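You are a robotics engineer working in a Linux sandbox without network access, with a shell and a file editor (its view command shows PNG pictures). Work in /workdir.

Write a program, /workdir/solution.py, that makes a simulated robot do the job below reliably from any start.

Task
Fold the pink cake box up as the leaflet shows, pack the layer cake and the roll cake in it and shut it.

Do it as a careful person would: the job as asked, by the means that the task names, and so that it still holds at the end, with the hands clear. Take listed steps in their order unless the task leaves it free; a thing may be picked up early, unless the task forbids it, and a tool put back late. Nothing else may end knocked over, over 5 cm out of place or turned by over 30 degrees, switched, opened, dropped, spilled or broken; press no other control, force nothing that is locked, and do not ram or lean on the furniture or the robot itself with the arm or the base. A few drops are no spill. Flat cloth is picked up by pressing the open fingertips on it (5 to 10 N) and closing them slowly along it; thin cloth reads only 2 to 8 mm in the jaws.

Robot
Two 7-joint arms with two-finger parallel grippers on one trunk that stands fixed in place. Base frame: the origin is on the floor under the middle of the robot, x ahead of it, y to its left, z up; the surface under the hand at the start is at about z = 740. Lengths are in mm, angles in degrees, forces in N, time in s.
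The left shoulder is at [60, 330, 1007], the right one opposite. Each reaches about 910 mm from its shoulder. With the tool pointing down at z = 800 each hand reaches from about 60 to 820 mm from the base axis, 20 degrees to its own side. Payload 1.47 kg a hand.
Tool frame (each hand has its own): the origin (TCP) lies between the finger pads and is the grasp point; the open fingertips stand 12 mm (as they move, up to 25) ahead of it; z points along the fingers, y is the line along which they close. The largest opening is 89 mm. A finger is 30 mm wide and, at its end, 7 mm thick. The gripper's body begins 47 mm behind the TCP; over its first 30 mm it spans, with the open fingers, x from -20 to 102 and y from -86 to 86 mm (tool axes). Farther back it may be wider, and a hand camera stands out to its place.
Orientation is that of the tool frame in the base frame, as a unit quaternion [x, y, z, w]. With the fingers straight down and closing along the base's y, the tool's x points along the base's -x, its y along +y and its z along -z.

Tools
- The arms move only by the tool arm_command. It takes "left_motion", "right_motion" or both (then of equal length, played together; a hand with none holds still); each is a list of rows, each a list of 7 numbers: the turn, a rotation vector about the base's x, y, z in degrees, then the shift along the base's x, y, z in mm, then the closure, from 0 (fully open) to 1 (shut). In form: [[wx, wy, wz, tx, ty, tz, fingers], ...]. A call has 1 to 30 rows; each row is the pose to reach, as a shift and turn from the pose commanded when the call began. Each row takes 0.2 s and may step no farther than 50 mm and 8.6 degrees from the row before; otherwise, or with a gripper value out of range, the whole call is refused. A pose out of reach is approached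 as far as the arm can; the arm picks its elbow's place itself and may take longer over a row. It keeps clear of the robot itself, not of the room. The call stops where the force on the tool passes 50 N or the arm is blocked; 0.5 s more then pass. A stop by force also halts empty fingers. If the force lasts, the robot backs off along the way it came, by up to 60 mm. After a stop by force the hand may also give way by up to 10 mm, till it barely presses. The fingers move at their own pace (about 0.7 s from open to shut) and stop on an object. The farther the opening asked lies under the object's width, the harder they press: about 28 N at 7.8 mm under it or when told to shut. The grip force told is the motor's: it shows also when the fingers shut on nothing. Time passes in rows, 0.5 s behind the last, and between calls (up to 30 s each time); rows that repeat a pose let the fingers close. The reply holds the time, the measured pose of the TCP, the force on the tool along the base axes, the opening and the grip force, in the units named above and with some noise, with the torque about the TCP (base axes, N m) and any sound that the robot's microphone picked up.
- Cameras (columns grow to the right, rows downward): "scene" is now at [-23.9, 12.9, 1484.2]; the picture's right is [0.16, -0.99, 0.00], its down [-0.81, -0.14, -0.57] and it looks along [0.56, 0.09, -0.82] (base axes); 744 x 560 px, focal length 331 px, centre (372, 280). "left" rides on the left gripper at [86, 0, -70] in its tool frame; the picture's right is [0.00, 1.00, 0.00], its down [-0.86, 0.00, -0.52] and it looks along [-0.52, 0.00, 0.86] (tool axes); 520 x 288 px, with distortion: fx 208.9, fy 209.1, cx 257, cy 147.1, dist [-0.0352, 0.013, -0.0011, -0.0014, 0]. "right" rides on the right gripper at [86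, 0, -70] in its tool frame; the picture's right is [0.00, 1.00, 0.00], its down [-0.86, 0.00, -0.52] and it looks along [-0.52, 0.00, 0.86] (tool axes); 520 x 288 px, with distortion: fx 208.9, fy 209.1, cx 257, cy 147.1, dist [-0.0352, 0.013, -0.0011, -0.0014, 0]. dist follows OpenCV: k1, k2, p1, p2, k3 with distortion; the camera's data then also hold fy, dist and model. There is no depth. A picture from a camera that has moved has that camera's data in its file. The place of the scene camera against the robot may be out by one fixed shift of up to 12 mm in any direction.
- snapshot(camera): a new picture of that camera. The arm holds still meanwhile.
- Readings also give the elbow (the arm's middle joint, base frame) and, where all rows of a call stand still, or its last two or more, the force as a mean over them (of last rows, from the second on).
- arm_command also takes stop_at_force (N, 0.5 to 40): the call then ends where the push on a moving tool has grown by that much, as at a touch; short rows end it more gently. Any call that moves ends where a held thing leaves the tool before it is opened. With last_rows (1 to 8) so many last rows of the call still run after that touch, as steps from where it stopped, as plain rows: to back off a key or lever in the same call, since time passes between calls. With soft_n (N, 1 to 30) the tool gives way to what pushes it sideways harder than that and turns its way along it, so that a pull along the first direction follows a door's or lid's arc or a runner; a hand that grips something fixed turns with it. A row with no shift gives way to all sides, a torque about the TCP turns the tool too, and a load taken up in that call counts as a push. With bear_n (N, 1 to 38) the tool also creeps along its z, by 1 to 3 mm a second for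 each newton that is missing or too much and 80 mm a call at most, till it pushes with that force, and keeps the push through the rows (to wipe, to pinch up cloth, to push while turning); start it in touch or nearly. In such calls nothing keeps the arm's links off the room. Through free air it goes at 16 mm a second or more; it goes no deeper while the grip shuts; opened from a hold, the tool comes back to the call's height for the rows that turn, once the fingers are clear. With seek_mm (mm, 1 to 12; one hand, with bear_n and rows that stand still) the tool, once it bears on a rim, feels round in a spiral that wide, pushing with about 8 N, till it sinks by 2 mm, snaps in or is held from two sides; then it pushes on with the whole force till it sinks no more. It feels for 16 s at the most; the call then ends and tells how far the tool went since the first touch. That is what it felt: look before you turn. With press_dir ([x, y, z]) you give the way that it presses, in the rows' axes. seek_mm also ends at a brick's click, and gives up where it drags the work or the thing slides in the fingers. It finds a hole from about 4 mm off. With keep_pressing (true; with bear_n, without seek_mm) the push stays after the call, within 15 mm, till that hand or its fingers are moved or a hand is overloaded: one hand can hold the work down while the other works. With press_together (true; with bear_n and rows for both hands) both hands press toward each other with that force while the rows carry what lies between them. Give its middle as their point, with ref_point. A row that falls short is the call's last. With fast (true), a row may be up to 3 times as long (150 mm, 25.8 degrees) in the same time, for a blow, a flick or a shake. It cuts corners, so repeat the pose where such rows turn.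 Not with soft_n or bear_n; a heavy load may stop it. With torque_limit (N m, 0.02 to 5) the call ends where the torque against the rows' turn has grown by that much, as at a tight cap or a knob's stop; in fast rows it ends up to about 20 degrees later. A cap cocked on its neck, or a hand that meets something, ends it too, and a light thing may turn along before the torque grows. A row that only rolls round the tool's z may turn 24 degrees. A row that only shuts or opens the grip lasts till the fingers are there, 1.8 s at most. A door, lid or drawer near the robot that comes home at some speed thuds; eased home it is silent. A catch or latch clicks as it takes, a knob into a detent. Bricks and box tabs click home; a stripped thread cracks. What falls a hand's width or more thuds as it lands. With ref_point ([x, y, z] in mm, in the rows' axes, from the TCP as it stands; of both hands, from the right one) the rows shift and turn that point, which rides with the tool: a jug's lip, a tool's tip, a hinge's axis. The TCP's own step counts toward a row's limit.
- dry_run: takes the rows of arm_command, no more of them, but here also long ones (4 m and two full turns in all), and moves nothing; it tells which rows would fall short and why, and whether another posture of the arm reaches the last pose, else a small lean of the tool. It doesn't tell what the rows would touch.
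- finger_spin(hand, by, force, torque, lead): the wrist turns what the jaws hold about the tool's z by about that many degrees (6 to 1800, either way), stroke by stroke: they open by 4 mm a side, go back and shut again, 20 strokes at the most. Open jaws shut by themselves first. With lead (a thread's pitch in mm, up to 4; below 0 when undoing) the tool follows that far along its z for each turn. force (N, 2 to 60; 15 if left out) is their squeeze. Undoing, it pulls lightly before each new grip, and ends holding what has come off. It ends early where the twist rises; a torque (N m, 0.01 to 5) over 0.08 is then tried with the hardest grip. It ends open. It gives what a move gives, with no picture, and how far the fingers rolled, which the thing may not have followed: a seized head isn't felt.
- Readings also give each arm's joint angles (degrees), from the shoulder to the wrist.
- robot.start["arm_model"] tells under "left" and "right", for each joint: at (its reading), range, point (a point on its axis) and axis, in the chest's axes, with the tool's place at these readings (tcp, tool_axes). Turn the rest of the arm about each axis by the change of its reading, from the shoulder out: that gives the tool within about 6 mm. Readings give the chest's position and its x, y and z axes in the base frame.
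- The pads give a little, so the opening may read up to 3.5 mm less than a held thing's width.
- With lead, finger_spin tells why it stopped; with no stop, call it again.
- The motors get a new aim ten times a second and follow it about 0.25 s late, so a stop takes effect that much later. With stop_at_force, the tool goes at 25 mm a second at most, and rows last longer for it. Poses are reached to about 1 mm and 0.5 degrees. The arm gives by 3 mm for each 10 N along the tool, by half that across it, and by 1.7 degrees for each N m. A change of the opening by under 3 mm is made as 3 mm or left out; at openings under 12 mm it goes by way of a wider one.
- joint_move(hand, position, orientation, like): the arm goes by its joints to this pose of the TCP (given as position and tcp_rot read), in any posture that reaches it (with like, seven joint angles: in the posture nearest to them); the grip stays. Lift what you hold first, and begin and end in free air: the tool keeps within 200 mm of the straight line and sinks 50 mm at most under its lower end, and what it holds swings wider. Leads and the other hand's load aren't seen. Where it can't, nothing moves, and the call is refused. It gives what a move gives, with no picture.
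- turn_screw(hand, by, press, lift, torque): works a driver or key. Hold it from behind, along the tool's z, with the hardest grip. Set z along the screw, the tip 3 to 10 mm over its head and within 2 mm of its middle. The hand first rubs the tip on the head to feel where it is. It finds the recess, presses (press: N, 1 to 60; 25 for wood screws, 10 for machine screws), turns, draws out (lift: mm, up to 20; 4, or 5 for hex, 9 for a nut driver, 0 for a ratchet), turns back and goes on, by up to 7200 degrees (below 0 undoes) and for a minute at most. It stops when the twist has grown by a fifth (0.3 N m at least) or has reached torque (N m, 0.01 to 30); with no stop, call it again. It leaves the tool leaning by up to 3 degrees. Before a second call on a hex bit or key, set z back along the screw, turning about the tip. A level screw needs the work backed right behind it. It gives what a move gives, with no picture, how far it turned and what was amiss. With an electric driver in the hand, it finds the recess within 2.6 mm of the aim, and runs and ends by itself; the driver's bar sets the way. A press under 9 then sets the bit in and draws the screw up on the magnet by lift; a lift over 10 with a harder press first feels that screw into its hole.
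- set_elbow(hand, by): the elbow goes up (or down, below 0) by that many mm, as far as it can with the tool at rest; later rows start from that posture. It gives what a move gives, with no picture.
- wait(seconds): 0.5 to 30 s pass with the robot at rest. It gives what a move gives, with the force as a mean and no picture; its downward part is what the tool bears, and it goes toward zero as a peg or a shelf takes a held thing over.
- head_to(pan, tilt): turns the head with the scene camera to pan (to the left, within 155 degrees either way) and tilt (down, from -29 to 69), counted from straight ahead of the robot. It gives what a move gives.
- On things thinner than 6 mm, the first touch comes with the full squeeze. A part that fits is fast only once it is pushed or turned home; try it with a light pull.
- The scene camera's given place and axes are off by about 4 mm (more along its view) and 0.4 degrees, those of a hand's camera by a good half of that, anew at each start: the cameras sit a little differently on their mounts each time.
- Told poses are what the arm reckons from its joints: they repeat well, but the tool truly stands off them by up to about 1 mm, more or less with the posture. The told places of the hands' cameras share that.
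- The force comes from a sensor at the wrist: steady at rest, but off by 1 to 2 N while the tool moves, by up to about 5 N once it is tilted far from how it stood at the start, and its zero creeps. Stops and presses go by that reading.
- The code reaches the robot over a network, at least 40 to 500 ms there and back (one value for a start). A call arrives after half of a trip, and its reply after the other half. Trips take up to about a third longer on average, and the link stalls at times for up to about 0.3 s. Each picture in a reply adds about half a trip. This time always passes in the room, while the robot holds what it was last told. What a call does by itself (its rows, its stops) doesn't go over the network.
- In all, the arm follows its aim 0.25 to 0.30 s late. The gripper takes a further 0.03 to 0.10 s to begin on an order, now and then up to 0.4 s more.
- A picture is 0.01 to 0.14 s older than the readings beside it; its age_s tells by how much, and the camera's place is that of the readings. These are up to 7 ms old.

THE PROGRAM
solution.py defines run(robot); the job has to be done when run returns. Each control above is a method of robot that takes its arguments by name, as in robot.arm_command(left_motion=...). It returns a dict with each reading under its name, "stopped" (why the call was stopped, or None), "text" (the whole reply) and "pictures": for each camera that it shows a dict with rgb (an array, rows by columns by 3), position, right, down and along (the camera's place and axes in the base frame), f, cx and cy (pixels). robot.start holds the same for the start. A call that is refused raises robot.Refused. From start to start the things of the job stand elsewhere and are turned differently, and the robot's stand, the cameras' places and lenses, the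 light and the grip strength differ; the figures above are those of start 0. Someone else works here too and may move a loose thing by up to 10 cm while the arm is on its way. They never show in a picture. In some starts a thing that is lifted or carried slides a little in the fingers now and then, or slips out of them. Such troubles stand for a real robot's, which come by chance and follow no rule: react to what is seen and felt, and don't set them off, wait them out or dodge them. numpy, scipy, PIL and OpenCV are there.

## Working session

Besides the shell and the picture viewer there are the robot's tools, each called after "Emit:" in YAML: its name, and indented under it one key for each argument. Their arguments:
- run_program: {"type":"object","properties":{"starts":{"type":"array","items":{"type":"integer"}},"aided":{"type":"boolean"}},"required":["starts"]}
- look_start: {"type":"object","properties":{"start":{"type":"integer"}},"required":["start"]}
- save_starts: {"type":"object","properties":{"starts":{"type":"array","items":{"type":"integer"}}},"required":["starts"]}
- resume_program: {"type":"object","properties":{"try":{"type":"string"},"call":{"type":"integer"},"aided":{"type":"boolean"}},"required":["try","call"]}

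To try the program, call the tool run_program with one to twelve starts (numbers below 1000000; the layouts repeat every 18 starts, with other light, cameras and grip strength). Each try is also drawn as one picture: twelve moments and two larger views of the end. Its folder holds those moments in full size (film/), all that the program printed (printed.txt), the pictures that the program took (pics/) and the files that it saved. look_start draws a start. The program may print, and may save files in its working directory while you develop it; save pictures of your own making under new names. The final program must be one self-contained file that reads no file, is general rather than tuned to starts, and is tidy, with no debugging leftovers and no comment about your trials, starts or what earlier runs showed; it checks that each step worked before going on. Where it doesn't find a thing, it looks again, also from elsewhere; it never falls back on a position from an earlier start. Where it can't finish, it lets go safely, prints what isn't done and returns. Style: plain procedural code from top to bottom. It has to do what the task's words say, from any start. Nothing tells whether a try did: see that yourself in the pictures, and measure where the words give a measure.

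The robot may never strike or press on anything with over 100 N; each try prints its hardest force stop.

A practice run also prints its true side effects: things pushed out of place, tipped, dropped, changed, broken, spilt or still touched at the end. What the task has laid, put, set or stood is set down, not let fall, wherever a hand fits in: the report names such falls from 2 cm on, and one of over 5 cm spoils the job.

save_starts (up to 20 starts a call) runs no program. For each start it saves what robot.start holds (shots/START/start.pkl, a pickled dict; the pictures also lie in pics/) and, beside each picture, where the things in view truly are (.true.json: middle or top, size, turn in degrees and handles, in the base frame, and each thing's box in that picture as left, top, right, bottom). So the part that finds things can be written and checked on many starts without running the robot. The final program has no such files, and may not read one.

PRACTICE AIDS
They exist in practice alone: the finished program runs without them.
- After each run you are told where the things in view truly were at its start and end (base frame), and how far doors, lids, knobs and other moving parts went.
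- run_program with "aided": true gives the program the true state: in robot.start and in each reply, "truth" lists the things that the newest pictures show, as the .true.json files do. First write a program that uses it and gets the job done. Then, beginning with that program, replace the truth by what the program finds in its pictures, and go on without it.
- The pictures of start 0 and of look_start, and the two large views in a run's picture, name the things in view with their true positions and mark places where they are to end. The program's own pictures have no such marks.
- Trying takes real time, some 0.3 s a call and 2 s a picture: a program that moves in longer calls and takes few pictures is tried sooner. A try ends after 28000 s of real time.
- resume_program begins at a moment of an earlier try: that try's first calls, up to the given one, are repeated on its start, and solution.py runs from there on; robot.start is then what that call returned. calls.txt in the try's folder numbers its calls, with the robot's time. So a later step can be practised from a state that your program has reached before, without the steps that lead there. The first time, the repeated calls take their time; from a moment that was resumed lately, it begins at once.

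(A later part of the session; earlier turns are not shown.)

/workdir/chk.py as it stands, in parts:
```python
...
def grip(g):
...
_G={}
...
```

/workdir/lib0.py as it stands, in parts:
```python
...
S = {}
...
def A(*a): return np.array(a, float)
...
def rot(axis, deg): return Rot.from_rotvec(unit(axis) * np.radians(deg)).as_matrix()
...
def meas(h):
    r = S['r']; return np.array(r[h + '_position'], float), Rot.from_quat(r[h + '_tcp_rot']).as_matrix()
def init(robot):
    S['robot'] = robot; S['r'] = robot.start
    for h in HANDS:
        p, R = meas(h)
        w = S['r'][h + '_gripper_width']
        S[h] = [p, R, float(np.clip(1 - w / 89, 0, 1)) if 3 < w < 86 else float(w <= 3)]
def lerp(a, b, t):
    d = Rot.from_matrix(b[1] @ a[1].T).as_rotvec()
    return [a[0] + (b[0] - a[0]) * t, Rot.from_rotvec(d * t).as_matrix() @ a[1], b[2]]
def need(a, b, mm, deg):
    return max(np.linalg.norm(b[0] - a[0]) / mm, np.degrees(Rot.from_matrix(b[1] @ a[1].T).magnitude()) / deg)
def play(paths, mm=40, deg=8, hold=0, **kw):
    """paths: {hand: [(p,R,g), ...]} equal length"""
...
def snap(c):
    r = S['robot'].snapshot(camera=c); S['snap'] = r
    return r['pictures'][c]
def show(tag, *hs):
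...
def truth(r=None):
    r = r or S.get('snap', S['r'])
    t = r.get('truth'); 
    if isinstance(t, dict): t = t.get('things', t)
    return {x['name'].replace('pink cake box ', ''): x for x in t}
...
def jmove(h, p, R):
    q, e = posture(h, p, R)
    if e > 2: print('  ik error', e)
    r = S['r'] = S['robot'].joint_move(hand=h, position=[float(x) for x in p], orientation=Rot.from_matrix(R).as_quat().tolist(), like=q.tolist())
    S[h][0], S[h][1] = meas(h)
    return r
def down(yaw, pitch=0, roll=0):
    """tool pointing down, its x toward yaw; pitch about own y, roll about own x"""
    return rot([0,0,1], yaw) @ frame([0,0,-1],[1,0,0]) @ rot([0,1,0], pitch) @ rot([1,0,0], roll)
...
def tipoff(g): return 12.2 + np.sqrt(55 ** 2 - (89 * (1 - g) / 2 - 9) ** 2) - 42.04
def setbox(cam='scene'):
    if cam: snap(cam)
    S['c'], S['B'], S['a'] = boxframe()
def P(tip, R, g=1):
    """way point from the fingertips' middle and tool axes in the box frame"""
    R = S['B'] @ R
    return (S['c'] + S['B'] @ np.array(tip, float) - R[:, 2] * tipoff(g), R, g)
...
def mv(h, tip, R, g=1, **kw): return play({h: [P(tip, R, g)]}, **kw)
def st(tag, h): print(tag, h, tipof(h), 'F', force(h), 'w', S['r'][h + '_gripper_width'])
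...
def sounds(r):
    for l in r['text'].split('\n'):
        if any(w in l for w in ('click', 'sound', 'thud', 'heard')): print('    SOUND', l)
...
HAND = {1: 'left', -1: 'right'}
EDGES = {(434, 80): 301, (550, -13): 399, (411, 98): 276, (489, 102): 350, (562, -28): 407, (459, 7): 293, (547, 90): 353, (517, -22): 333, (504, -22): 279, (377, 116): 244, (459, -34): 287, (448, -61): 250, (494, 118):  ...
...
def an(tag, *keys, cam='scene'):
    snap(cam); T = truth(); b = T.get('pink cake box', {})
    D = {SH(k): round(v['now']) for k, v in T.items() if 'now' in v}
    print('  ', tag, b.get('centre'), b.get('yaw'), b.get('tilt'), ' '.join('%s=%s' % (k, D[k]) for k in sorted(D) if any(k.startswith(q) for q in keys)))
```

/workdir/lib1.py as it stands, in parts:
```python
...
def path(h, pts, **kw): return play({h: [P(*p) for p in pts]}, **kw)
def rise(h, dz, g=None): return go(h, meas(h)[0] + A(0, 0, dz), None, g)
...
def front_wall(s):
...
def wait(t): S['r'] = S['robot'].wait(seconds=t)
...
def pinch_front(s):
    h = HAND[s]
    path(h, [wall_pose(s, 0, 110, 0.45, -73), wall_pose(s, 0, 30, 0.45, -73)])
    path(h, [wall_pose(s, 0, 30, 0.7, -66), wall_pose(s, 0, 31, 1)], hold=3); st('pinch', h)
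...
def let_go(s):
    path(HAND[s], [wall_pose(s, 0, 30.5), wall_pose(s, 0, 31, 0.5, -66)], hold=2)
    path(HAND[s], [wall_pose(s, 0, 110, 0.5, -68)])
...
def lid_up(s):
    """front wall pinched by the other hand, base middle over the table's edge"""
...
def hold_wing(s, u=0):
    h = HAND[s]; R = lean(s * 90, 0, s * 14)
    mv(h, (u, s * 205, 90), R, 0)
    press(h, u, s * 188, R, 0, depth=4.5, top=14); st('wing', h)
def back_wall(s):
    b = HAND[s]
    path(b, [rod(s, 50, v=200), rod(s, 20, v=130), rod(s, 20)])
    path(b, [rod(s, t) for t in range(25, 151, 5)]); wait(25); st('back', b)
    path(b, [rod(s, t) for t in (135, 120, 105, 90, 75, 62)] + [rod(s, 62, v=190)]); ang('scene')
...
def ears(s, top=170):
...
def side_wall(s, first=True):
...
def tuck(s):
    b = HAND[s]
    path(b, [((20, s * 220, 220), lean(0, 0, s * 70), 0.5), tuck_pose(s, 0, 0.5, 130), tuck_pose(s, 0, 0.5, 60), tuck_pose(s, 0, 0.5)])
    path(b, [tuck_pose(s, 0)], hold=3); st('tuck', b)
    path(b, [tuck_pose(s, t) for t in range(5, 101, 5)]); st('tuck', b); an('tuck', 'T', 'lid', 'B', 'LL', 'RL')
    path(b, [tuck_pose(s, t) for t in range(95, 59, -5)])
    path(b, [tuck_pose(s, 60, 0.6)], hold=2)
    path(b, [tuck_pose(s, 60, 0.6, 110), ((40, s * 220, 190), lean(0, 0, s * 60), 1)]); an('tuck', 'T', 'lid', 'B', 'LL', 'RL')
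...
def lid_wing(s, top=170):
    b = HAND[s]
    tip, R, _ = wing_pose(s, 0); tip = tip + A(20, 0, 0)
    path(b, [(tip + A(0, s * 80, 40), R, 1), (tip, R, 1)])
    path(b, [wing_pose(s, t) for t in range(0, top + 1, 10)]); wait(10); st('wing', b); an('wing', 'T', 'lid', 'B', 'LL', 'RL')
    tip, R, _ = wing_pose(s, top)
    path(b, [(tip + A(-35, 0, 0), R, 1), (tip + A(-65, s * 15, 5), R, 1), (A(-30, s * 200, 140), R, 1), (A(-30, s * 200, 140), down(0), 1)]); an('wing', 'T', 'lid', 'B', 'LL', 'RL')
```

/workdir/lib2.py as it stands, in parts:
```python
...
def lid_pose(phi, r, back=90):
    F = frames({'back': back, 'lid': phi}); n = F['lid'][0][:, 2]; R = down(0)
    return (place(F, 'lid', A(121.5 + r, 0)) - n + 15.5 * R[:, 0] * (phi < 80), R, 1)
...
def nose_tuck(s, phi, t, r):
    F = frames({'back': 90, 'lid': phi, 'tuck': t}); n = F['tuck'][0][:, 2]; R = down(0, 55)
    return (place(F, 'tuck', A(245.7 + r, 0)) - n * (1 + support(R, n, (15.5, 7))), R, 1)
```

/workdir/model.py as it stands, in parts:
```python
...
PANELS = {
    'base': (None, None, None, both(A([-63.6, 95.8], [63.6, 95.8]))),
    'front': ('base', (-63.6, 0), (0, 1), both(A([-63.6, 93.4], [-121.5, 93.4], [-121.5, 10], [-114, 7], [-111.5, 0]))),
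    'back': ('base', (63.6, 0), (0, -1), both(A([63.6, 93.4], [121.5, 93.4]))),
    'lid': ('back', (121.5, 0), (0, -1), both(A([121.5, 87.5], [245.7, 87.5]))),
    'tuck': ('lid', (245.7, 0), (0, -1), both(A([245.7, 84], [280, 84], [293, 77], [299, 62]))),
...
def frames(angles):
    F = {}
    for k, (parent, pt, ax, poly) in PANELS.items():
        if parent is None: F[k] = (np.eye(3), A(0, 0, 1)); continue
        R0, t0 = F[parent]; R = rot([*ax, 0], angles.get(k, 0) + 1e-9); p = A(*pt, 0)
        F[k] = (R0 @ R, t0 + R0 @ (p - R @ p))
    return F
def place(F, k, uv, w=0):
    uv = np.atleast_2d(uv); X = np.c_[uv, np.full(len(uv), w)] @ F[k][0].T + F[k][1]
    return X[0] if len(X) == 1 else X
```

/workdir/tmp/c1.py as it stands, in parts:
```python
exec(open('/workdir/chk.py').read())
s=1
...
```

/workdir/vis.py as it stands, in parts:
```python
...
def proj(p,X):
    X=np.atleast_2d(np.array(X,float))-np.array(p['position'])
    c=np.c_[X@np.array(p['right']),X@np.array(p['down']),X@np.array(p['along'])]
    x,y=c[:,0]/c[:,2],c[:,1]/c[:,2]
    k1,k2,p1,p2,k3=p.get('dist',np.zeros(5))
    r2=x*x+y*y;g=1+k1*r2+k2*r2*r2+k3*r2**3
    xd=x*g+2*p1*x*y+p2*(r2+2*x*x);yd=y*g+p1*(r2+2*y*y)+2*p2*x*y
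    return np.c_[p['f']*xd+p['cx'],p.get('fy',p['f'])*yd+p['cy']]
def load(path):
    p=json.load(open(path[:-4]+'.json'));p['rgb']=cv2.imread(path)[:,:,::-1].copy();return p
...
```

```bash
cd /workdir && tail -1 runs/041_start1/calls.txt && cat >> lib2.py <<'EOF'
def shut(s):
    a, b = HAND[-s], HAND[s]; K = ('T', 'lid', 'B', 'F', 'LL', 'RL')
    stop = (A(-75.5, 0, 30), down(0, 55), 1)
    p = P(A(-130, s * 60, 110), stop[1]); jmove(b, p[0], p[1])
    path(b, [((-100, 0, 35), stop[1], 1), stop])
    path(a, [((40, -s * 170, 260), down(0), 1), ((120, 0, 260), down(0), 1), lid_pose(-14, 108)])
    path(a, [lid_pose(t, np.interp(t, [20, 60], [108, 70])) for t in range(-10, 41, 5)]); st('lid', a); an('40', *K)
    path(a, [lid_pose(t, np.interp(t, [20, 60], [108, 70])) for t in (45, 50, 55, 60, 62)]); st('lid', a); st('stop', b); an('62', *K)
    path(b, [((-130, 0, 60), stop[1], 1), ((-135, 0, 135), stop[1], 1), nose_tuck(s, 62, 25, 42)])
    path(b, [nose_tuck(s, 62, t, np.interp(t, [60, 110], [42, 36])) for t in range(30, 111, 5)]); st('tuck', b); st('lid', a); an('tuck', *K)
    play({a: [P(*lid_pose(t, 70)) for t in (65, 68, 71, 74)], b: [P(*nose_tuck(s, t, 108, r)) for t, r in ((65, 32), (68, 26), (71, 20), (74, 14))]}, mm=5); st('tuck', b); st('lid', a); an('in', *K)
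    path(b, [((-110, 0, 90), stop[1], 1), ((-130, s * 100, 110), stop[1], 1)]); an('away', *K, cam=b)
    for t in (80, 86, 90, 92):
        r = path(a, [(place(frames({'back': 90, 'lid': t}), 'lid', A(121.5 + 70, 0)) + A(15.5 * (t < 90), 0, 1), down(0), 1)], mm=5, hold=1); st('lid', a); sounds(r); an(t, *K, cam=b)
    wait(20); st('held', a)
    rise(a, 60); an('free', *K); wait(20); an('later', *K)
EOF
cat > e17.py <<'EOF'
def run(robot):
    init(robot); setbox()
    shut(1)
EOF
cat lib0.py model.py lib1.py lib2.py e17.py > solution.py
```

```text
223 491.5 s snapshot
```

Emit:
resume_program:
  try: "runs/041_start1"
  call: 223
  aided: true

```text
start 1: the program ran to its end; ended at 562 s after 28 calls; force stops 0; side effects: none; picture: runs/042_start1/film.png
truly, at the start (base frame, mm): pink cake box middle [550.0, -13.0, 741.0], turned -92.0 degrees; layer cake middle [731.0, 365.0, 769.0], turned -19.0 degrees; pink cake box inside top [554.0, -13.0, 742.0], turned -92.0 degrees; roll cake middle [679.0, -310.0, 769.0], turned -159.0 degrees
truly, at the end (base frame, mm): pink cake box middle [474.0, 1.0, 741.0], turned -90.0 degrees; pink cake box lid middle [474.0, 1.0, 797.0], turned to 90.6 degrees (shut 90.0, open 0.0); pink cake box left wall top middle [474.0, 94.0, 799.0], turned to 84.2 degrees (shut 90.0, open 0.0); pink cake box tuck flap middle [412.0, 1.0, 769.0], turned to 88.9 degrees (shut 90.0, open 0.0); pink cake box right wall top middle [474.0, -93.0, 799.0], turned to 82.6 degrees (shut 90.0, open 0.0); pink cake box front wall middle [408.0, 1.0, 769.0], turned to 84.3 degrees (shut 90.0, open 0.0); pink cake box back wall middle [537.0, 1.0, 770.0], turned to 91.3 degrees (shut 90.0, open 0.0); pink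 cake box left lid wing middle [472.0, 89.0, 775.0], turned to 89.0 degrees (shut 90.0, open 0.0); pink cake box right lid wing middle [472.0, -87.0, 775.0], turned to 89.0 degrees (shut 90.0, open 0.0); pink cake box left inner wall middle [474.0, 92.0, 771.0], turned to 95.1 degrees (shut 90.0, open 0.0); pink cake box left front ear middle [436.0, 94.0, 771.0], turned to 89.8 degrees (shut 90.0, open 0.0); pink cake box right inner wall middle [474.0, -90.0, 771.0], turned to 96.6 degrees (shut 90.0, open 0.0); pink cake box left outer wall middle [474.0, 97.0, 770.0], turned to 89.6 degrees (shut 90.0, open 0.0); pink cake box right outer wall middle [474.0, -95.0, 770.0], turned to 89.6 degrees (shut 90.0, open 0.0); pink cake box right front ear middle [436.0, -93.0, 771.0], turned to 89.6 degrees (shut 90.0, open 0.0); red work board middle [679.0, -310.0, 746.0], turned -159.0 degrees
truly, parts that move: pink cake box left lid wing turns from 90 (shut) to 0 (open) degrees: 86.8 at the start, 86.8 to 89 on the way, 89 at the end; pink cake box right lid wing turns from 90 (shut) to 0 (open) degrees: 86.8 at the start, 86.8 to 89 on the way, 89 at the end; pink cake box left wall top turns from 90 (shut) to 0 (open) degrees: 83.7 at the start, 83.7 to 84.2 on the way, 84.2 at the end; pink cake box right wall top turns from 90 (shut) to 0 (open) degrees: 82.2 at the start, 82.2 to 82.6 on the way, 82.6 at the end; pink cake box left front ear turns from 90 (shut) to 0 (open) degrees: 89.6 at the start, 89.6 to 89.8 on the way, 89.8 at the end; pink cake box left outer wall turns from 90 (shut) to 0 (open) degrees: 89.6 at the start, 89.6 to 89.6 on the way, 89.6 at the end; pink cake box right front ear turns from 90 (shut) to 0 (open) degrees: 89.6 at the start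, 89.6 to 89.6 on the way, 89.6 at the end; pink cake box right outer wall turns from 90 (shut) to 0 (open) degrees: 89.6 at the start, 89.6 to 89.6 on the way, 89.6 at the end
lid right [ 22.4   0.8 129. ] F [0.7 0.1 1.5] w 0.0
   40 [474.0, 1.0, 741.0] -90.0 0 B_wall=91 F_wall=89 LL_wing=87 RL_wing=87 T_flap=49
lid right [17.6  0.6 93.6] F [0.  0.3 1.9] w 0.0
stop left [-75.2   0.1  29.8] F [ 0.1 -0.6  0.3] w 0.0
   62 [474.0, 1.0, 741.0] -90.0 0 B_wall=91 F_wall=89 LL_wing=88 RL_wing=88 T_flap=48 lid=59
tuck left [-59.8  -0.3  82.6] F [-3.2 -1.4  0.2] w 0.0
lid right [18.1  0.5 94.4] F [ 2.1 -0.3  2.2] w 0.0
   tuck [474.0, 1.0, 741.0] -90.0 0 B_wall=91 F_wall=89 LL_wing=88 RL_wing=88 T_flap=110 lid=59
tuck left [-67.5   0.1  77.1] F [-4.1 -0.2  0.4] w 0.0
lid right [13.1  0.7 83.1] F [ 2.7 -1.3  5.4] w 0.0
   in [474.0, 1.0, 741.0] -90.0 0 B_wall=91 F_wall=85 LL_wing=88 RL_wing=88 T_flap=98 lid=69
   away [474.0, 1.0, 741.0] -90.0 0 B_wall=91 F_wall=84 LL_wing=88 RL_wing=88 T_flap=97 lid=72
lid right [10.1  0.4 73.5] F [0.  0.2 2.3] w 0.0
   80 [474.0, 1.0, 741.0] -90.0 0 B_wall=91 F_wall=84 LL_wing=89 RL_wing=89 T_flap=96 lid=77
lid right [ 9.2  0.5 66. ] F [-0.2  0.3  1.2] w 0.0
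   86 [474.0, 1.0, 741.0] -90.0 0 B_wall=91 F_wall=84 LL_wing=89 RL_wing=89 T_flap=94 lid=84
lid right [-7.2  0.4 60.8] F [0. 0. 0.] w 0.0
   90 [474.0, 1.0, 741.0] -90.0 0 B_wall=91 F_wall=84 LL_wing=89 RL_wing=89 T_flap=91 lid=88
lid right [-6.6  0.7 58.4] F [0.  0.  1.7] w 0.0
   92 [474.0, 1.0, 741.0] -90.0 0 B_wall=91 F_wall=84 LL_wing=89 RL_wing=89 T_flap=89 lid=90
held right [-6.6  0.6 58.2] F [0.  0.1 0.6] w 0.0
   free [474.0, 1.0, 741.0] -90.0 0 B_wall=91 F_wall=84 LL_wing=89 RL_wing=89 T_flap=89 lid=91
   later [474.0, 1.0, 741.0] -90.0 0 B_wall=91 F_wall=84 LL_wing=89 RL_wing=89 T_flap=89 lid=91
```

View /workdir/runs/042_start1/film.png

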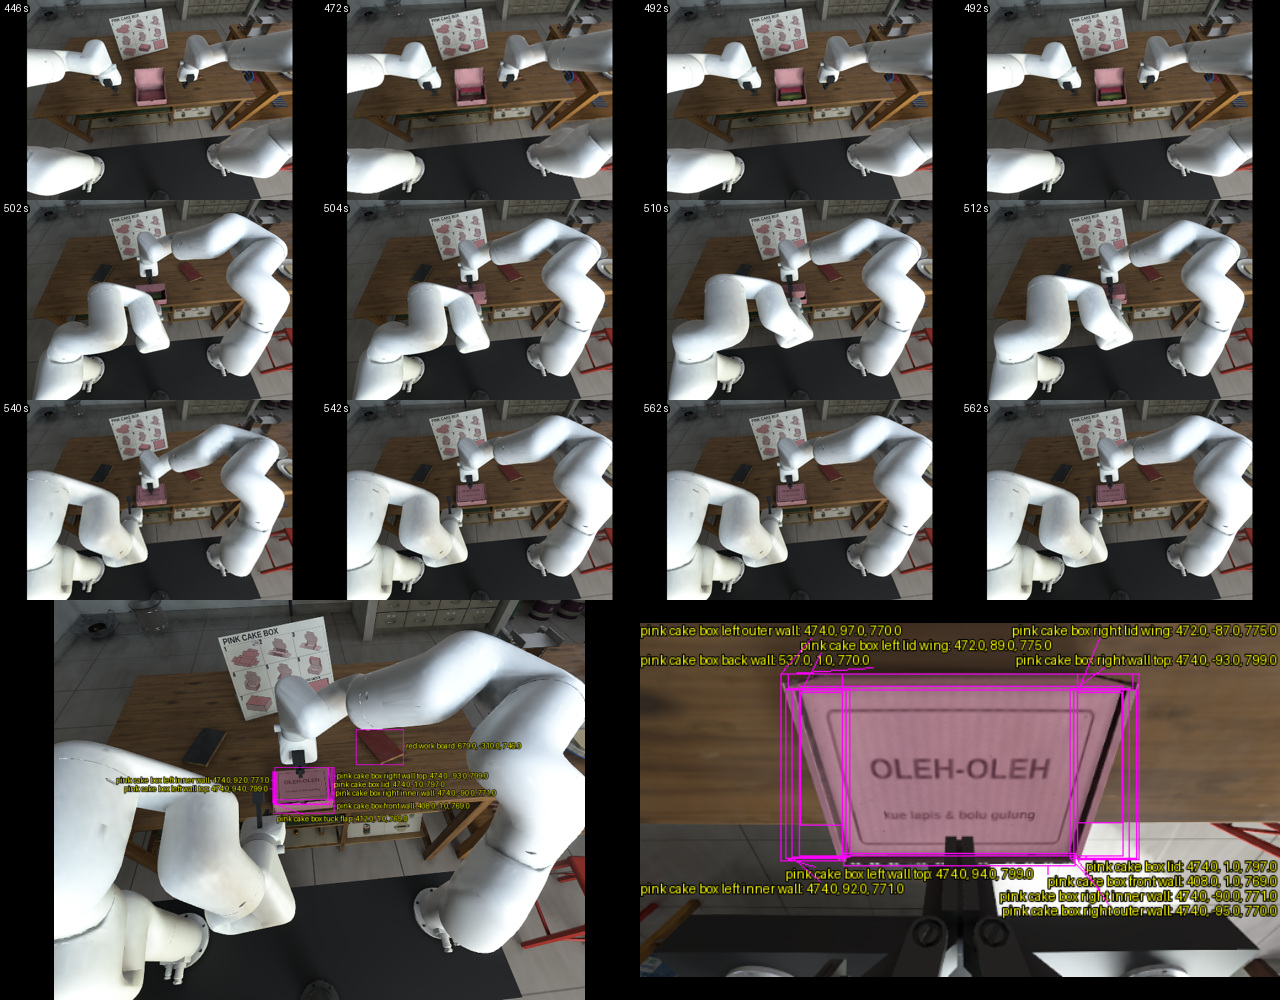

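```bash
cd /workdir && cat tmp/lay.py && python3 tmp/lay.py; ls -la tmp; nproc; free -g
```

```text
import json,numpy as np,cv2
exec(open('lib0.py').read()); exec(open('model.py').read())
ims=[]
for n in range(18):
    t=json.load(open(f'shots/{n}/pics/000_scene.true.json'))
    T=truth({'truth':t}) 
    im=np.full((300,400,3),255,np.uint8)
    px=lambda X:np.int32(np.c_[200-X[:,1]*0.3,300-(X[:,0]-100)*0.3])
    b=T['pink cake box']; c=A(*b['centre'][:2]); R=rot([0,0,1],b['yaw']+90)[:2,:2]
    for k,v in PANELS.items(): cv2.polylines(im,[px(v[3]@R.T+c)],True,(200,150,255))
    e=min(EDGES.items(), key=lambda kv: np.hypot(kv[0][0]-c[0],kv[0][1]-c[1]))[1]
    cv2.polylines(im,[px(A([e,-700],[e,700]))],False,(0,0,0))
    o=[]
    for k,v in T.items():
        if 'board' in k or k in('layer cake','roll cake') or 'leaf' in k:
            sz=v['size']; Rr=rot([0,0,1],v['yaw'])[:2,:2]
            cv2.polylines(im,[px(A([1,1],[1,-1],[-1,-1],[-1,1])*A(*sz[:2])/2@Rr.T+A(*v['centre'][:2]))],True,(0,0,0)); o.append((k[:5],v['centre'][:2],v['yaw']))
    cv2.polylines(im,[px(A([1,1],[1,-1],[-1,-1],[-1,1])*A(64,215)+A(470,0))],True,(255,0,0))
    cv2.putText(im,str(n),(5,20),0,0.6,(0,0,255)); ims.append(im)
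    if n==0: print(list(T))
cv2.imwrite('tmp/m.png',np.vstack([np.hstack(ims[i:i+4]) for i in range(0,16,4)]+[np.hstack(ims[16:]+ims[:2])]))
['pink cake box', 'layer cake', 'inside', 'roll cake', 'left front ear', 'left inner wall', 'left wall top', 'left outer wall', 'front wall', 'left back ear', 'black work board', 'back wall', 'left lid wing', 'right front ear', 'bread plate', 'right outer wall']
total 16724
drwxr-xr-x 2 agent agent    4096 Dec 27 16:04 .
drwxr-xr-x 7 agent agent    4096 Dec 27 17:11 ..
-rw-r--r-- 1 agent agent 1146183 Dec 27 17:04 a.png
-rw-r--r-- 1 agent agent 4639863 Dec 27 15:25 all.png
-rw-r--r-- 1 agent agent     493 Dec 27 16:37 c1.py
-rw-r--r-- 1 agent agent     799 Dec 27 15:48 g.py
-rw-r--r-- 1 agent agent    1253 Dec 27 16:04 lay.py
-rw-r--r-- 1 agent agent   97275 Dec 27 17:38 m.png
-rw-r--r-- 1 agent agent 3557530 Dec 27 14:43 m0.png
-rw-r--r-- 1 agent agent 3690451 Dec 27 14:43 m1.png
-rw-r--r-- 1 agent agent 3966614 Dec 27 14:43 m2.png
2
               total        used        free      shared  buff/cache   available
Mem:               3           0           3           0           0           3
Swap:              0           0           0
```

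```bash
cd /workdir && python3 - <<'EOF'
import cv2,numpy as np
ims=[]
for i in range(18):
    im=cv2.imread(f'shots/{i}/pics/000_scene.png')[60:420,72:672]; im=cv2.resize(im,(480,288),interpolation=cv2.INTER_AREA); cv2.putText(im,str(i),(5,25),0,0.8,(0,255,255),2); ims.append(im)
ims+= [np.zeros_like(ims[0])]*2
cv2.imwrite('tmp/all.png',np.vstack([np.hstack(ims[i:i+4]) for i in range(0,20,4)]))
EOF
```

```text
(no output)
```

View /workdir/tmp/all.png

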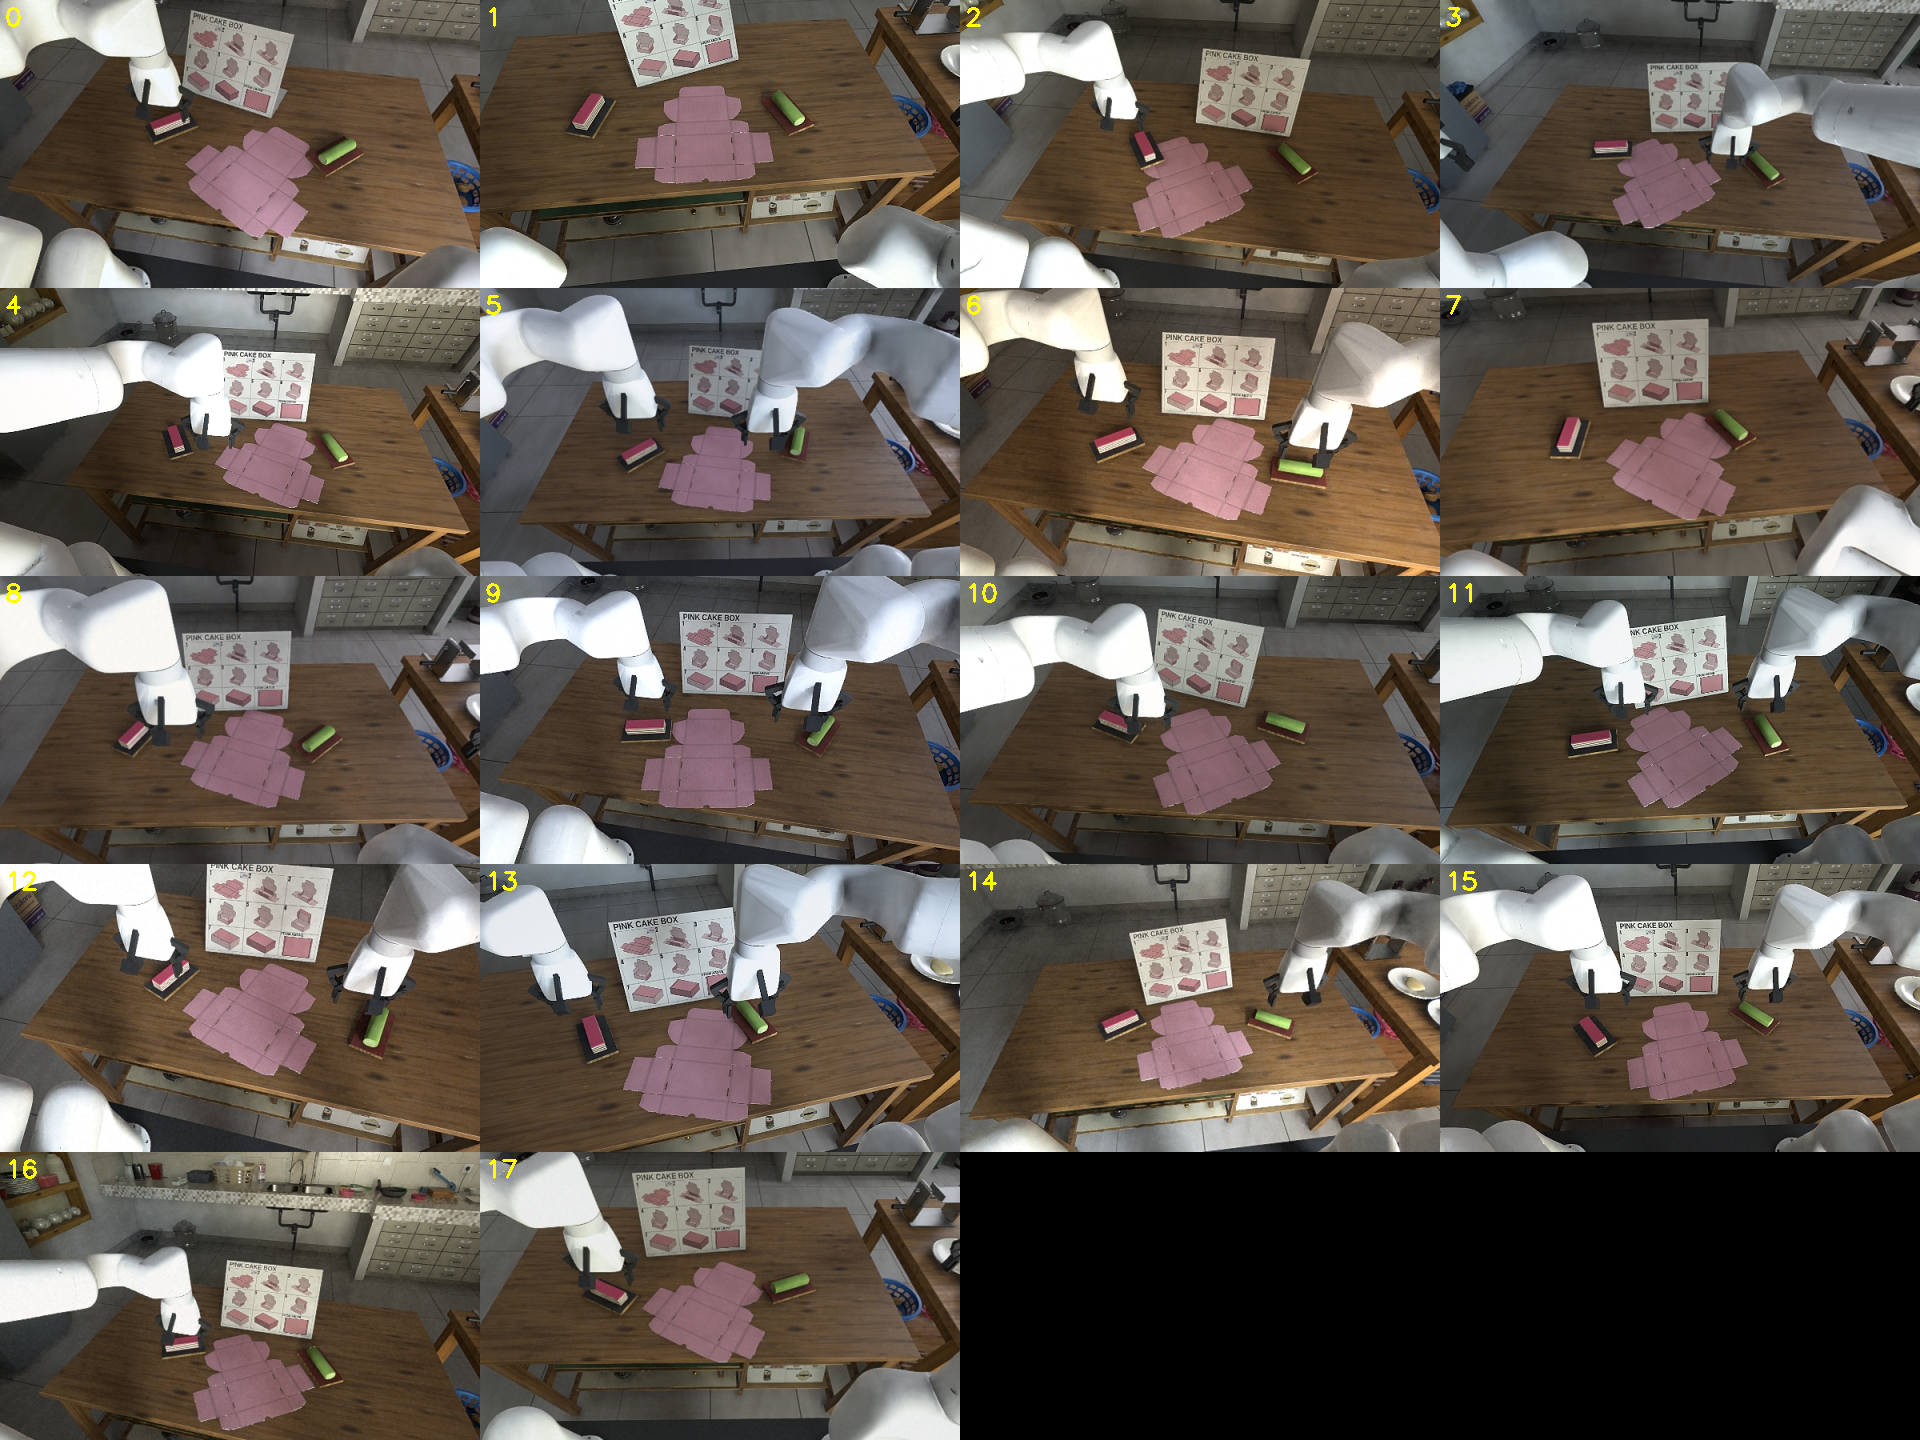

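Emit:
save_starts:
  starts: [18,19,20,21,22,23,24,25,26,27,28,29,30,31,32,33,34,35]

```text
shots/18: start.pkl, pics/000_scene.true.json, pics/000_right.true.json, pics/000_left.true.json
shots/19: start.pkl, pics/000_scene.true.json, pics/000_right.true.json, pics/000_left.true.json
shots/20: start.pkl, pics/000_scene.true.json, pics/000_right.true.json, pics/000_left.true.json
shots/21: start.pkl, pics/000_scene.true.json, pics/000_right.true.json, pics/000_left.true.json
shots/22: start.pkl, pics/000_scene.true.json, pics/000_right.true.json, pics/000_left.true.json
shots/23: start.pkl, pics/000_scene.true.json, pics/000_right.true.json, pics/000_left.true.json
shots/24: start.pkl, pics/000_scene.true.json, pics/000_right.true.json, pics/000_left.true.json
shots/25: start.pkl, pics/000_scene.true.json, pics/000_right.true.json, pics/000_left.true.json
shots/26: start.pkl, pics/000_scene.true.json, pics/000_right.true.json, pics/000_left.true.json
shots/27: start.pkl, pics/000_scene.true.json, pics/000_right.true.json, pics/000_left.true.json
shots/28: start.pkl, pics/000_scene.true.json, pics/000_right.true.json, pics/000_left.true.json
shots/29: start.pkl, pics/000_scene.true.json, pics/000_right.true.json, pics/000_left.true.json
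shots/30: start.pkl, pics/000_scene.true.json, pics/000_right.true.json, pics/000_left.true.json
shots/31: start.pkl, pics/000_scene.true.json, pics/000_right.true.json, pics/000_left.true.json
shots/32: start.pkl, pics/000_scene.true.json, pics/000_right.true.json, pics/000_left.true.json
shots/33: start.pkl, pics/000_scene.true.json, pics/000_right.true.json, pics/000_left.true.json
shots/34: start.pkl, pics/000_scene.true.json, pics/000_right.true.json, pics/000_left.true.json
shots/35: start.pkl, pics/000_scene.true.json, pics/000_right.true.json, pics/000_left.true.json
```

```bash
cd /workdir && cat > tmp/col.py <<'EOF'
import sys; sys.path.insert(0,'/workdir')
from vis import *
exec(open('lib0.py').read()); exec(open('model.py').read())
import matplotlib; matplotlib.use('Agg'); import matplotlib.pyplot as plt
fig,ax=plt.subplots(figsize=(12,9))
for n in range(36):
    s=pickle.load(open(f'shots/{n}/start.pkl','rb')); T=truth({'truth':json.load(open(f'shots/{n}/pics/000_scene.true.json'))})
    b=T['pink cake box']; c=A(*b['centre']); R=rot([0,0,1],b['yaw']+90)
    for cam,p in s['pictures'].items():
        im=cv2.blur(p['rgb'].astype(np.float32),(3,3))
        def col(X):
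            d=(X-p['position'])@np.array(p['along'])
            uv=np.round(proj(p,X)).astype(int); ok=(d>50)&(uv[:,0]>=0)&(uv[:,0]<im.shape[1])&(uv[:,1]>=0)&(uv[:,1]<im.shape[0]); return im[uv[ok,1],uv[ok,0]]
        rng=np.random.default_rng(0)
        G={'m':np.c_[rng.uniform(-50,50,8),rng.uniform(-80,80,8),np.zeros(8)]@R.T+c,'k':np.c_[rng.uniform(0,60,8),rng.uniform(330,450,8)*rng.choice([-1,1],8),np.zeros(8)]+c-[60,0,0]}
        for k,q in (('layer cake','r'),('roll cake','g')):
            if k in T:
                t=T[k]; Rr=rot([0,0,1],t['yaw']); G[q]=np.c_[rng.uniform(-40,40,4),np.zeros(4),np.full(4,17)]@Rr.T+t['centre']
                if q=='g': G['b']=np.c_[np.zeros(4),A(-40,-38,38,40),np.full(4,-17)]@Rr.T+t['centre']
        for q,X in G.items():
            v=np.log(col(X)+4)
            ax.scatter(v[:,0]-v[:,1],v[:,2]-v[:,1],c=q,s=8,marker='o' if cam=='scene' else 'x')
ax.grid(); ax.set_xlabel('log R/G'); ax.set_ylabel('log B/G'); plt.savefig('tmp/a.png',dpi=80)
print({k:(v if k!='rgb' else 0) for k,v in s['pictures']['left'].items()})
for n in range(0,36,3):
    s=pickle.load(open(f'shots/{n}/start.pkl','rb')); p=s['pictures']; print(n,p['scene']['position'],p['scene']['f'],s['head pan, tilt'],s['left_position'],s['right_position'],s['chest position'], p['left']['f'])
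EOF
python3 tmp/col.py
```

```text
Traceback (most recent call last):
  File "/workdir/tmp/col.py", line 4, in <module>
    import matplotlib; matplotlib.use('Agg'); import matplotlib.pyplot as plt
    ^^^^^^^^^^^^^^^^^
ModuleNotFoundError: No module named 'matplotlib'
```

```bash
cd /workdir && python3 - <<'EOF'
s=open('tmp/col.py').read()
s=s.replace("import matplotlib; matplotlib.use('Agg'); import matplotlib.pyplot as plt\nfig,ax=plt.subplots(figsize=(12,9))","""pl=np.full((750,1000,3),255,np.uint8); px=lambda x,y:(int(250+x*400),int(250-y*400*0.9))
for t in np.arange(-1.4,1.8,0.2):
    cv2.line(pl,px(t,-2),px(t,2),(220,220,220)); cv2.line(pl,px(-2,t),px(2,t),(220,220,220)); cv2.putText(pl,'%.1f'%t,(px(t,0)[0],740),0,0.4,(0,0,0)); cv2.putText(pl,'%.1f'%t,(2,px(0,t)[1]),0,0.4,(0,0,0))
CC=dict(m=(255,0,255),k=(0,0,0),r=(0,0,255),g=(0,160,0),b=(255,0,0))""")
s=s.replace("            ax.scatter(v[:,0]-v[:,1],v[:,2]-v[:,1],c=q,s=8,marker='o' if cam=='scene' else 'x')","            for w in v: cv2.circle(pl,px(w[0]-w[1],w[2]-w[1]),2,CC[q],-1 if cam=='scene' else 1)")
s=s.replace("ax.grid(); ax.set_xlabel('log R/G'); ax.set_ylabel('log B/G'); plt.savefig('tmp/a.png',dpi=80)","cv2.imwrite('tmp/a.png',pl)")
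open('tmp/col.py','w').write(s)
EOF
python3 tmp/col.py
```

```text
{'position': array([ 243.5,  625.9, 1124.4]), 'right': array([-0.,  1.,  0.]), 'down': array([ 0.9, -0. ,  0.5]), 'along': array([ 0.5,  0. , -0.9]), 'f': 208.9, 'cx': 257.0, 'cy': 147.1, 'fy': 209.1, 'dist': array([-0.,  0., -0., -0.,  0.]), 'model': 'radial', 'age_s': 0.032, 'rgb': 0}
0 [ -23.9   12.9 1484.2] 331.2 [9.4, 55.4] [451.3, 286.9, 1016.3] [488.2, -618.5, 1036.7] [-0.0, -0.1, 1006.9] 208.9
3 [ -19.6    8.4 1488.5] 285.4 [5.8, 52.3] [309.7, 642.6, 1047.3] [455.0, -83.9, 981.8] [-0.0, 0.1, 1006.9] 208.9
6 [ -17.9   14.7 1491.8] 347.8 [9.9, 50.1] [495.8, 327.7, 1039.2] [438.3, -149.1, 1024.4] [0.1, -0.0, 1007.0] 208.9
9 [ -24.8   12.1 1483. ] 310.3 [8.9, 56.3] [451.7, 283.3, 974.7] [377.7, -105.2, 1066.7] [0.1, -0.0, 1006.9] 208.9
12 [ -27.8   17.8 1481.1] 353.6 [13.5, 57.7] [425.6, 322.8, 1012.6] [441.4, -139.3, 1005.6] [0.1, -0.1, 1007.0] 208.9
15 [ -22.2   -2.1 1485. ] 290.3 [-1.5, 54.9] [423.8, 185.2, 1043.5] [464.6, -238.8, 1005.5] [-0.0, 0.1, 1007.0] 208.9
18 [ -20.1   -0.2 1487.3] 322.1 [-0.1, 53.2] [306.5, 645.6, 1014.1] [392.8, -553.6, 1078.8] [-0.0, -0.0, 1006.8] 208.9
21 [ -28.     3.1 1478.9] 342.3 [2.3, 59.4] [311.3, 642.9, 1054.2] [484.7, -623.4, 1033.4] [-0.1, 0.0, 1007.0] 208.9
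24 [ -18.7   15.7 1491.1] 342.8 [10.7, 50.6] [384.6, 257.2, 1082.1] [453.4, -93.6, 1013.4] [0.1, -0.0, 1007.0] 208.9
27 [ -25.6   11.5 1482.1] 344.8 [8.5, 57.0] [457.5, 275.6, 1035.7] [378.6, -100.9, 1066.0] [0.2, -0.1, 1007.1] 208.9
30 [ -18.6   13.1 1490.5] 312.5 [8.9, 51.0] [453.5, 336.0, 1021.9] [458.6, -62.4, 1030.2] [0.0, 0.1, 1007.0] 208.9
33 [ -24.     3.6 1483. ] 375.2 [2.6, 56.3] [443.2, 134.3, 1013.3] [419.5, -195.6, 1077.6] [-0.1, 0.1, 1007.1] 208.9
```

View /workdir/tmp/a.png

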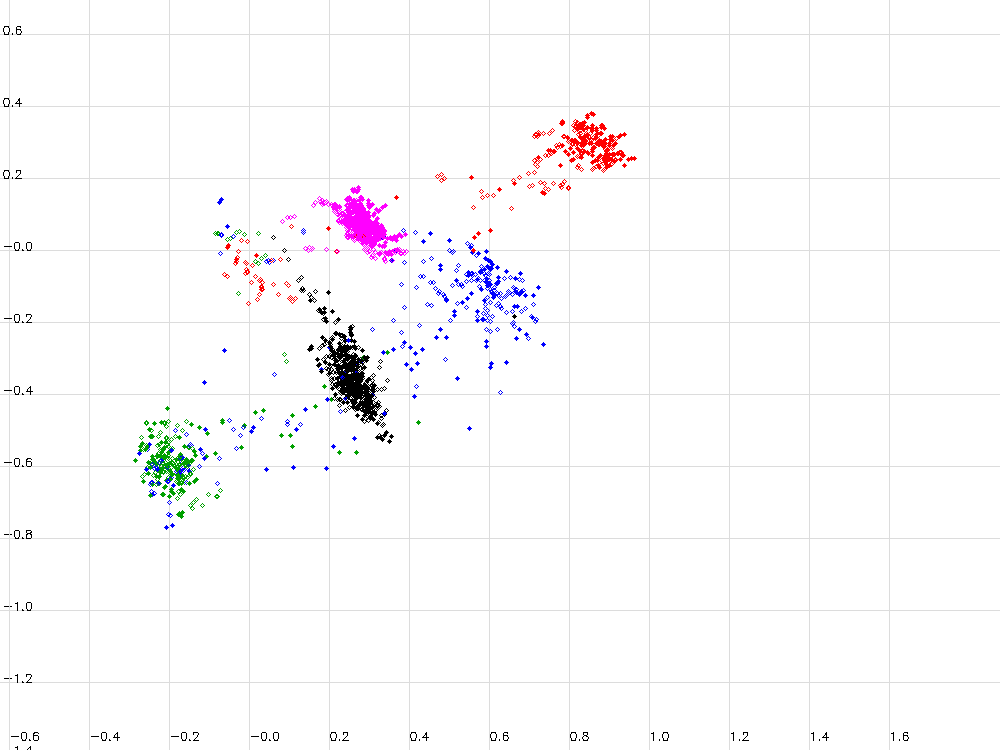

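```bash
cd /workdir && cat > rec.py <<'EOF'
exec(open('/workdir/chk.py').read()); exec(open('/workdir/lib2.py').read())
import json
LOG=[]; STAGE=['']
def play(paths, mm=40, deg=8, hold=0, **kw):
    cur = {h: list(S[h]) for h in paths}
    for k in range(max(len(v) for v in paths.values())):
        for h, v in paths.items():
            w = v[min(k, len(v) - 1)]
            nxt = [cur[h][i] if w[i] is None else (np.array(w[i], float) if i < 2 else w[i]) for i in range(3)]
            n = max(1, int(np.ceil(need(cur[h], nxt, 20, 8))))
            for i in range(n): LOG.append((STAGE[0], h, *lerp(cur[h], nxt, (i + 1) / n)))
            cur[h] = nxt
    for h in paths: S[h] = cur[h]
    return S['r']
def jmove(h,p,R): S[h][0],S[h][1]=np.array(p,float),R; LOG.append((STAGE[0]+'*',h,*S[h]))
def meas(h): return S[h][0],S[h][1]
class D(dict):
    def __missing__(s,k): return 0 if 'width' in k else ''
S['r']=D()
st=an=ang=wait=sounds=snap=lambda *a,**k:None
_print=print
def truth(): return {'left outer wall':{'now':90},'right outer wall':{'now':90}}
def record():
    global print
    print=lambda *a:None
    S['c'],S['B'],S['a']=A(0,0,740),np.eye(3),0
    S['left']=list(P((0,300,200),down(-30))); S['right']=list(P((70,0,150),down(0),0))
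    def stage(n): STAGE[0]=n
    stage('front'); front_wall(1); mv('left',(50,250,150),down(0))
    stage('lid'); pinch_front(-1); lid_up(1); pinch_front(-1); let_go(-1)
    stage('back'); mv('right',(-40,-190,130),down(0),0); hold_wing(-1); back_wall(1)
    stage('ears'); ears(1); rise('right',110); mv('left',(-20,190,130),down(0),0); hold_wing(1); mv('right',(20,-260,130),down(0),1); ears(-1)
    rise('left',110); mv('left',(-20,230,130),down(0),1); mv('right',(-60,-200,140),down(0),0.45); pinch_front(-1); let_go(-1)
    stage('side'); side_wall(1); mv('right',(-40,-200,140),down(0),1); side_wall(-1,False); mv('left',(-60,150,140),down(-45),0.45)
    stage('flaps'); pinch_front(1); tuck(-1); lid_wing(-1); let_go(1); mv('left',(-40,200,140),down(0),1); pinch_front(-1); lid_wing(1); let_go(-1); mv('right',(-40,-200,140),down(0),1)
    stage('shut'); shut(1)
    print=_print
def layouts():
    L={}
    for n in range(18):
        T={x['name'].replace('pink cake box ',''):x for x in json.load(open(f'/workdir/shots/{n}/pics/000_scene.true.json'))['things']}
        for m in (n+18,):
            for x in json.load(open(f'/workdir/shots/{m}/pics/000_scene.true.json'))['things']: T.setdefault(x['name'],x)
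        b=T['pink cake box']; c=b['centre']
        L[n]=dict(box=A(c[0],c[1],b['yaw']+90),edge=min(EDGES.items(),key=lambda kv:np.hypot(kv[0][0]-c[0],kv[0][1]-c[1]))[1],cakes=[A(*T[k]['centre'][:2],T[k]['yaw']) for k in('layer cake','roll cake')])
    return L
def rectdist(X,c,size):
    q=np.abs((X[:,:2]-c[:2])@rot([0,0,1],c[2]+1e-9)[:2,:2])-A(*size)/2
    return np.linalg.norm(np.maximum(q,0),axis=1)+np.minimum(q.max(1),0)
EOF
cat > tmp/c2.py <<'EOF'
exec(open('/workdir/rec.py').read())
record(); L=layouts()
out=np.vstack([np.linspace(p[3][i-1],p[3][i],12) for p in PANELS.values() for i in range(len(p[3]))])
low={}
for stg,h,p,R,g in LOG:
    g=round(g*10)/10
    if g not in _G: _G[g]=np.vstack([v[::5] for v in grip(g).values()])
    X=_G[g]@R.T+p+R[:,2]*tipoff(g)-[0,0,740]; X=X[X[:,2]<70]
    low.setdefault(stg.strip('*'),[]).append(X)
for k in low:
    X=np.vstack(low[k]); X=np.unique(np.round(X/4)*4,axis=0); low[k]=X
    for hh in (16,52):
        Y=X[(X[:,2]<hh)&(np.abs(X[:,1])>140)]
        if len(Y): print(k,hh,Y.min(0),Y.max(0))
pickle.dump(low,open('tmp/low.pkl','wb'))
def clearance(X,cakes):
    d=1e9
    for c in cakes:
        for size,top in(((180,100),12),((140,42),47)):
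            d=min(d,np.hypot(np.maximum(rectdist(X,c,size),0),np.maximum(X[:,2]-top,0)).min())
    return d
flat=np.c_[out,np.zeros(len(out))]; side=flat[np.abs(flat[:,0])<66]
for n,l in L.items():
    b=l['box']; W=out@rot([0,0,1],b[2]+1e-9)[:2,:2].T+b[:2]
    ov=[round(rectdist(W,c,(180,100)).min()) for c in l['cakes']]
    e=l['edge']; ys=np.arange(-120,161,10); res=[]
    for nm,x,X in (('front',e+95,np.vstack([flat,low['front']])),('lid',e+2,np.vstack([flat,low['lid']])),('main',max(380,e+72),np.vstack([side]+[low[k] for k in('back','ears','side','flaps')])),('m340',max(340,e+72),np.vstack([side]+[low[k] for k in('back','ears','side','flaps')]))):
        d=np.array([clearance(X+[x,y,0],l['cakes']) for y in ys]); ok=ys[d>10]
        res.append('%s %s'%(nm,(int(ok.min()),int(ok.max())) if len(ok) else ('none',int(ys[d.argmax()]),int(d.max()))))
    print(n,b,e,[c.round().astype(int).tolist() for c in l['cakes']],ov,'|',*res)
EOF
python3 tmp/c2.py
```

```text
lid 52 [232. 144.  20.] [344. 248.  48.]
back 16 [ -56. -208.  -16.] [  56. -172.   12.]
back 52 [ -88. -312.  -16.] [288. 172.  48.]
ears 16 [ -56. -204.  -16.] [ 56. 208.  12.]
ears 52 [-124. -284.  -16.] [120. 312.  48.]
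side 16 [ -64. -204.    8.] [  4. 204.  12.]
side 52 [ -92. -396.    8.] [ 72. 396.  48.]
0 [434.  80. -30.] 301 [[655, 398, -51], [618, -226, 132]] [100, 4] | front (30, 160) lid (-30, 140) main (-120, 150) m340 (-120, 150)
1 [550. -13.  -2.] 399 [[731, 365, -19], [679, -310, -159]] [143, 52] | front (-90, 160) lid (-120, 80) main (-40, 140) m340 (-40, 140)
2 [411.  98.  30.] 276 [[604, 328, 33], [608, -270, -143]] [-46, 142] | front (-60, 80) lid (-120, 10) main (-120, 130) m340 (-120, 110)
3 [489. 102.  35.] 350 [[676, 382, -82], [633, -283, -146]] [-41, 133] | front (-40, 130) lid (-110, 40) main (-110, 120) m340 (-110, 120)
4 [562. -28. -18.] 407 [[671, 388, -150], [711, -298, -155]] [113, 4] | front (-80, 140) lid (-120, 110) main (-120, 90) m340 (-120, 90)
5 [459.   7.  -9.] 293 [[595, 325, 129], [640, -354, 159]] [57, 109] | front (-120, 70) lid (-120, 0) main (-120, 70) m340 (-120, 60)
6 [547.  90. -16.] 353 [[638, 435, -50], [618, -220, -93]] [49, 26] | front (20, 160) lid (20, 100) main (-120, 160) m340 (-120, 160)
7 [517. -22. -35.] 333 [[707, 318, -7], [695, -264, -152]] [93, -49] | front (-80, 120) lid (-120, 40) main (-120, 110) m340 (-120, 110)
8 [504. -22. -21.] 279 [[657, 383, -27], [612, -313, -51]] [160, 17] | front (-60, 160) lid (-120, 130) main (-120, 160) m340 (-120, 160)
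9 [377. 116.   9.] 244 [[523, 374, 102], [607, -270, 150]] [4, 127] | front (-30, 130) lid (-110, 40) main (-100, 50) m340 (-120, 50)
10 [459. -34.  26.] 287 [[636, 352, -112], [673, -283, 68]] [76, 42] | front (-80, 110) lid (-120, 20) main (-120, 90) m340 (-120, 90)
11 [448. -61.  32.] 250 [[550, 293, 99], [561, -373, 14]] [30, 57] | front (-120, 40) lid (-120, -50) main (-60, -30) m340 (-110, 160)
12 [494. 118. -19.] 284 [[633, 423, -23], [572, -272, -15]] [66, 97] | front (-50, 160) lid (-50, 150) main (10, 160) m340 (-100, 160)
13 [447. -61. -20.] 287 [[680, 242, -165], [637, -284, 15]] [58, -27] | front (-90, 20) lid (-120, -50) main (-120, 10) m340 (-120, 10)
14 [516. -43.  10.] 347 [[698, 249, 117], [633, -381, -122]] [18, 43] | front (-120, 40) lid (-120, -10) main (-120, -10) m340 (-120, -10)
15 [395. -30.  11.] 259 [[528, 333, 39], [599, -320, 43]] [89, 87] | front (-120, 100) lid (-120, 60) main (-70, -30) m340 (-120, 20)
16 [539.  96.  32.] 353 [[681, 433, -65], [705, -133, 30]] [10, 14] | front (60, 160) lid (-10, 120) main (-120, 160) m340 (-120, 160)
17 [503.  43. -29.] 353 [[611, 385, 62], [650, -285, 110]] [46, 9] | front (-30, 130) lid (-60, 90) main (-120, 70) m340 (-120, 70)
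```

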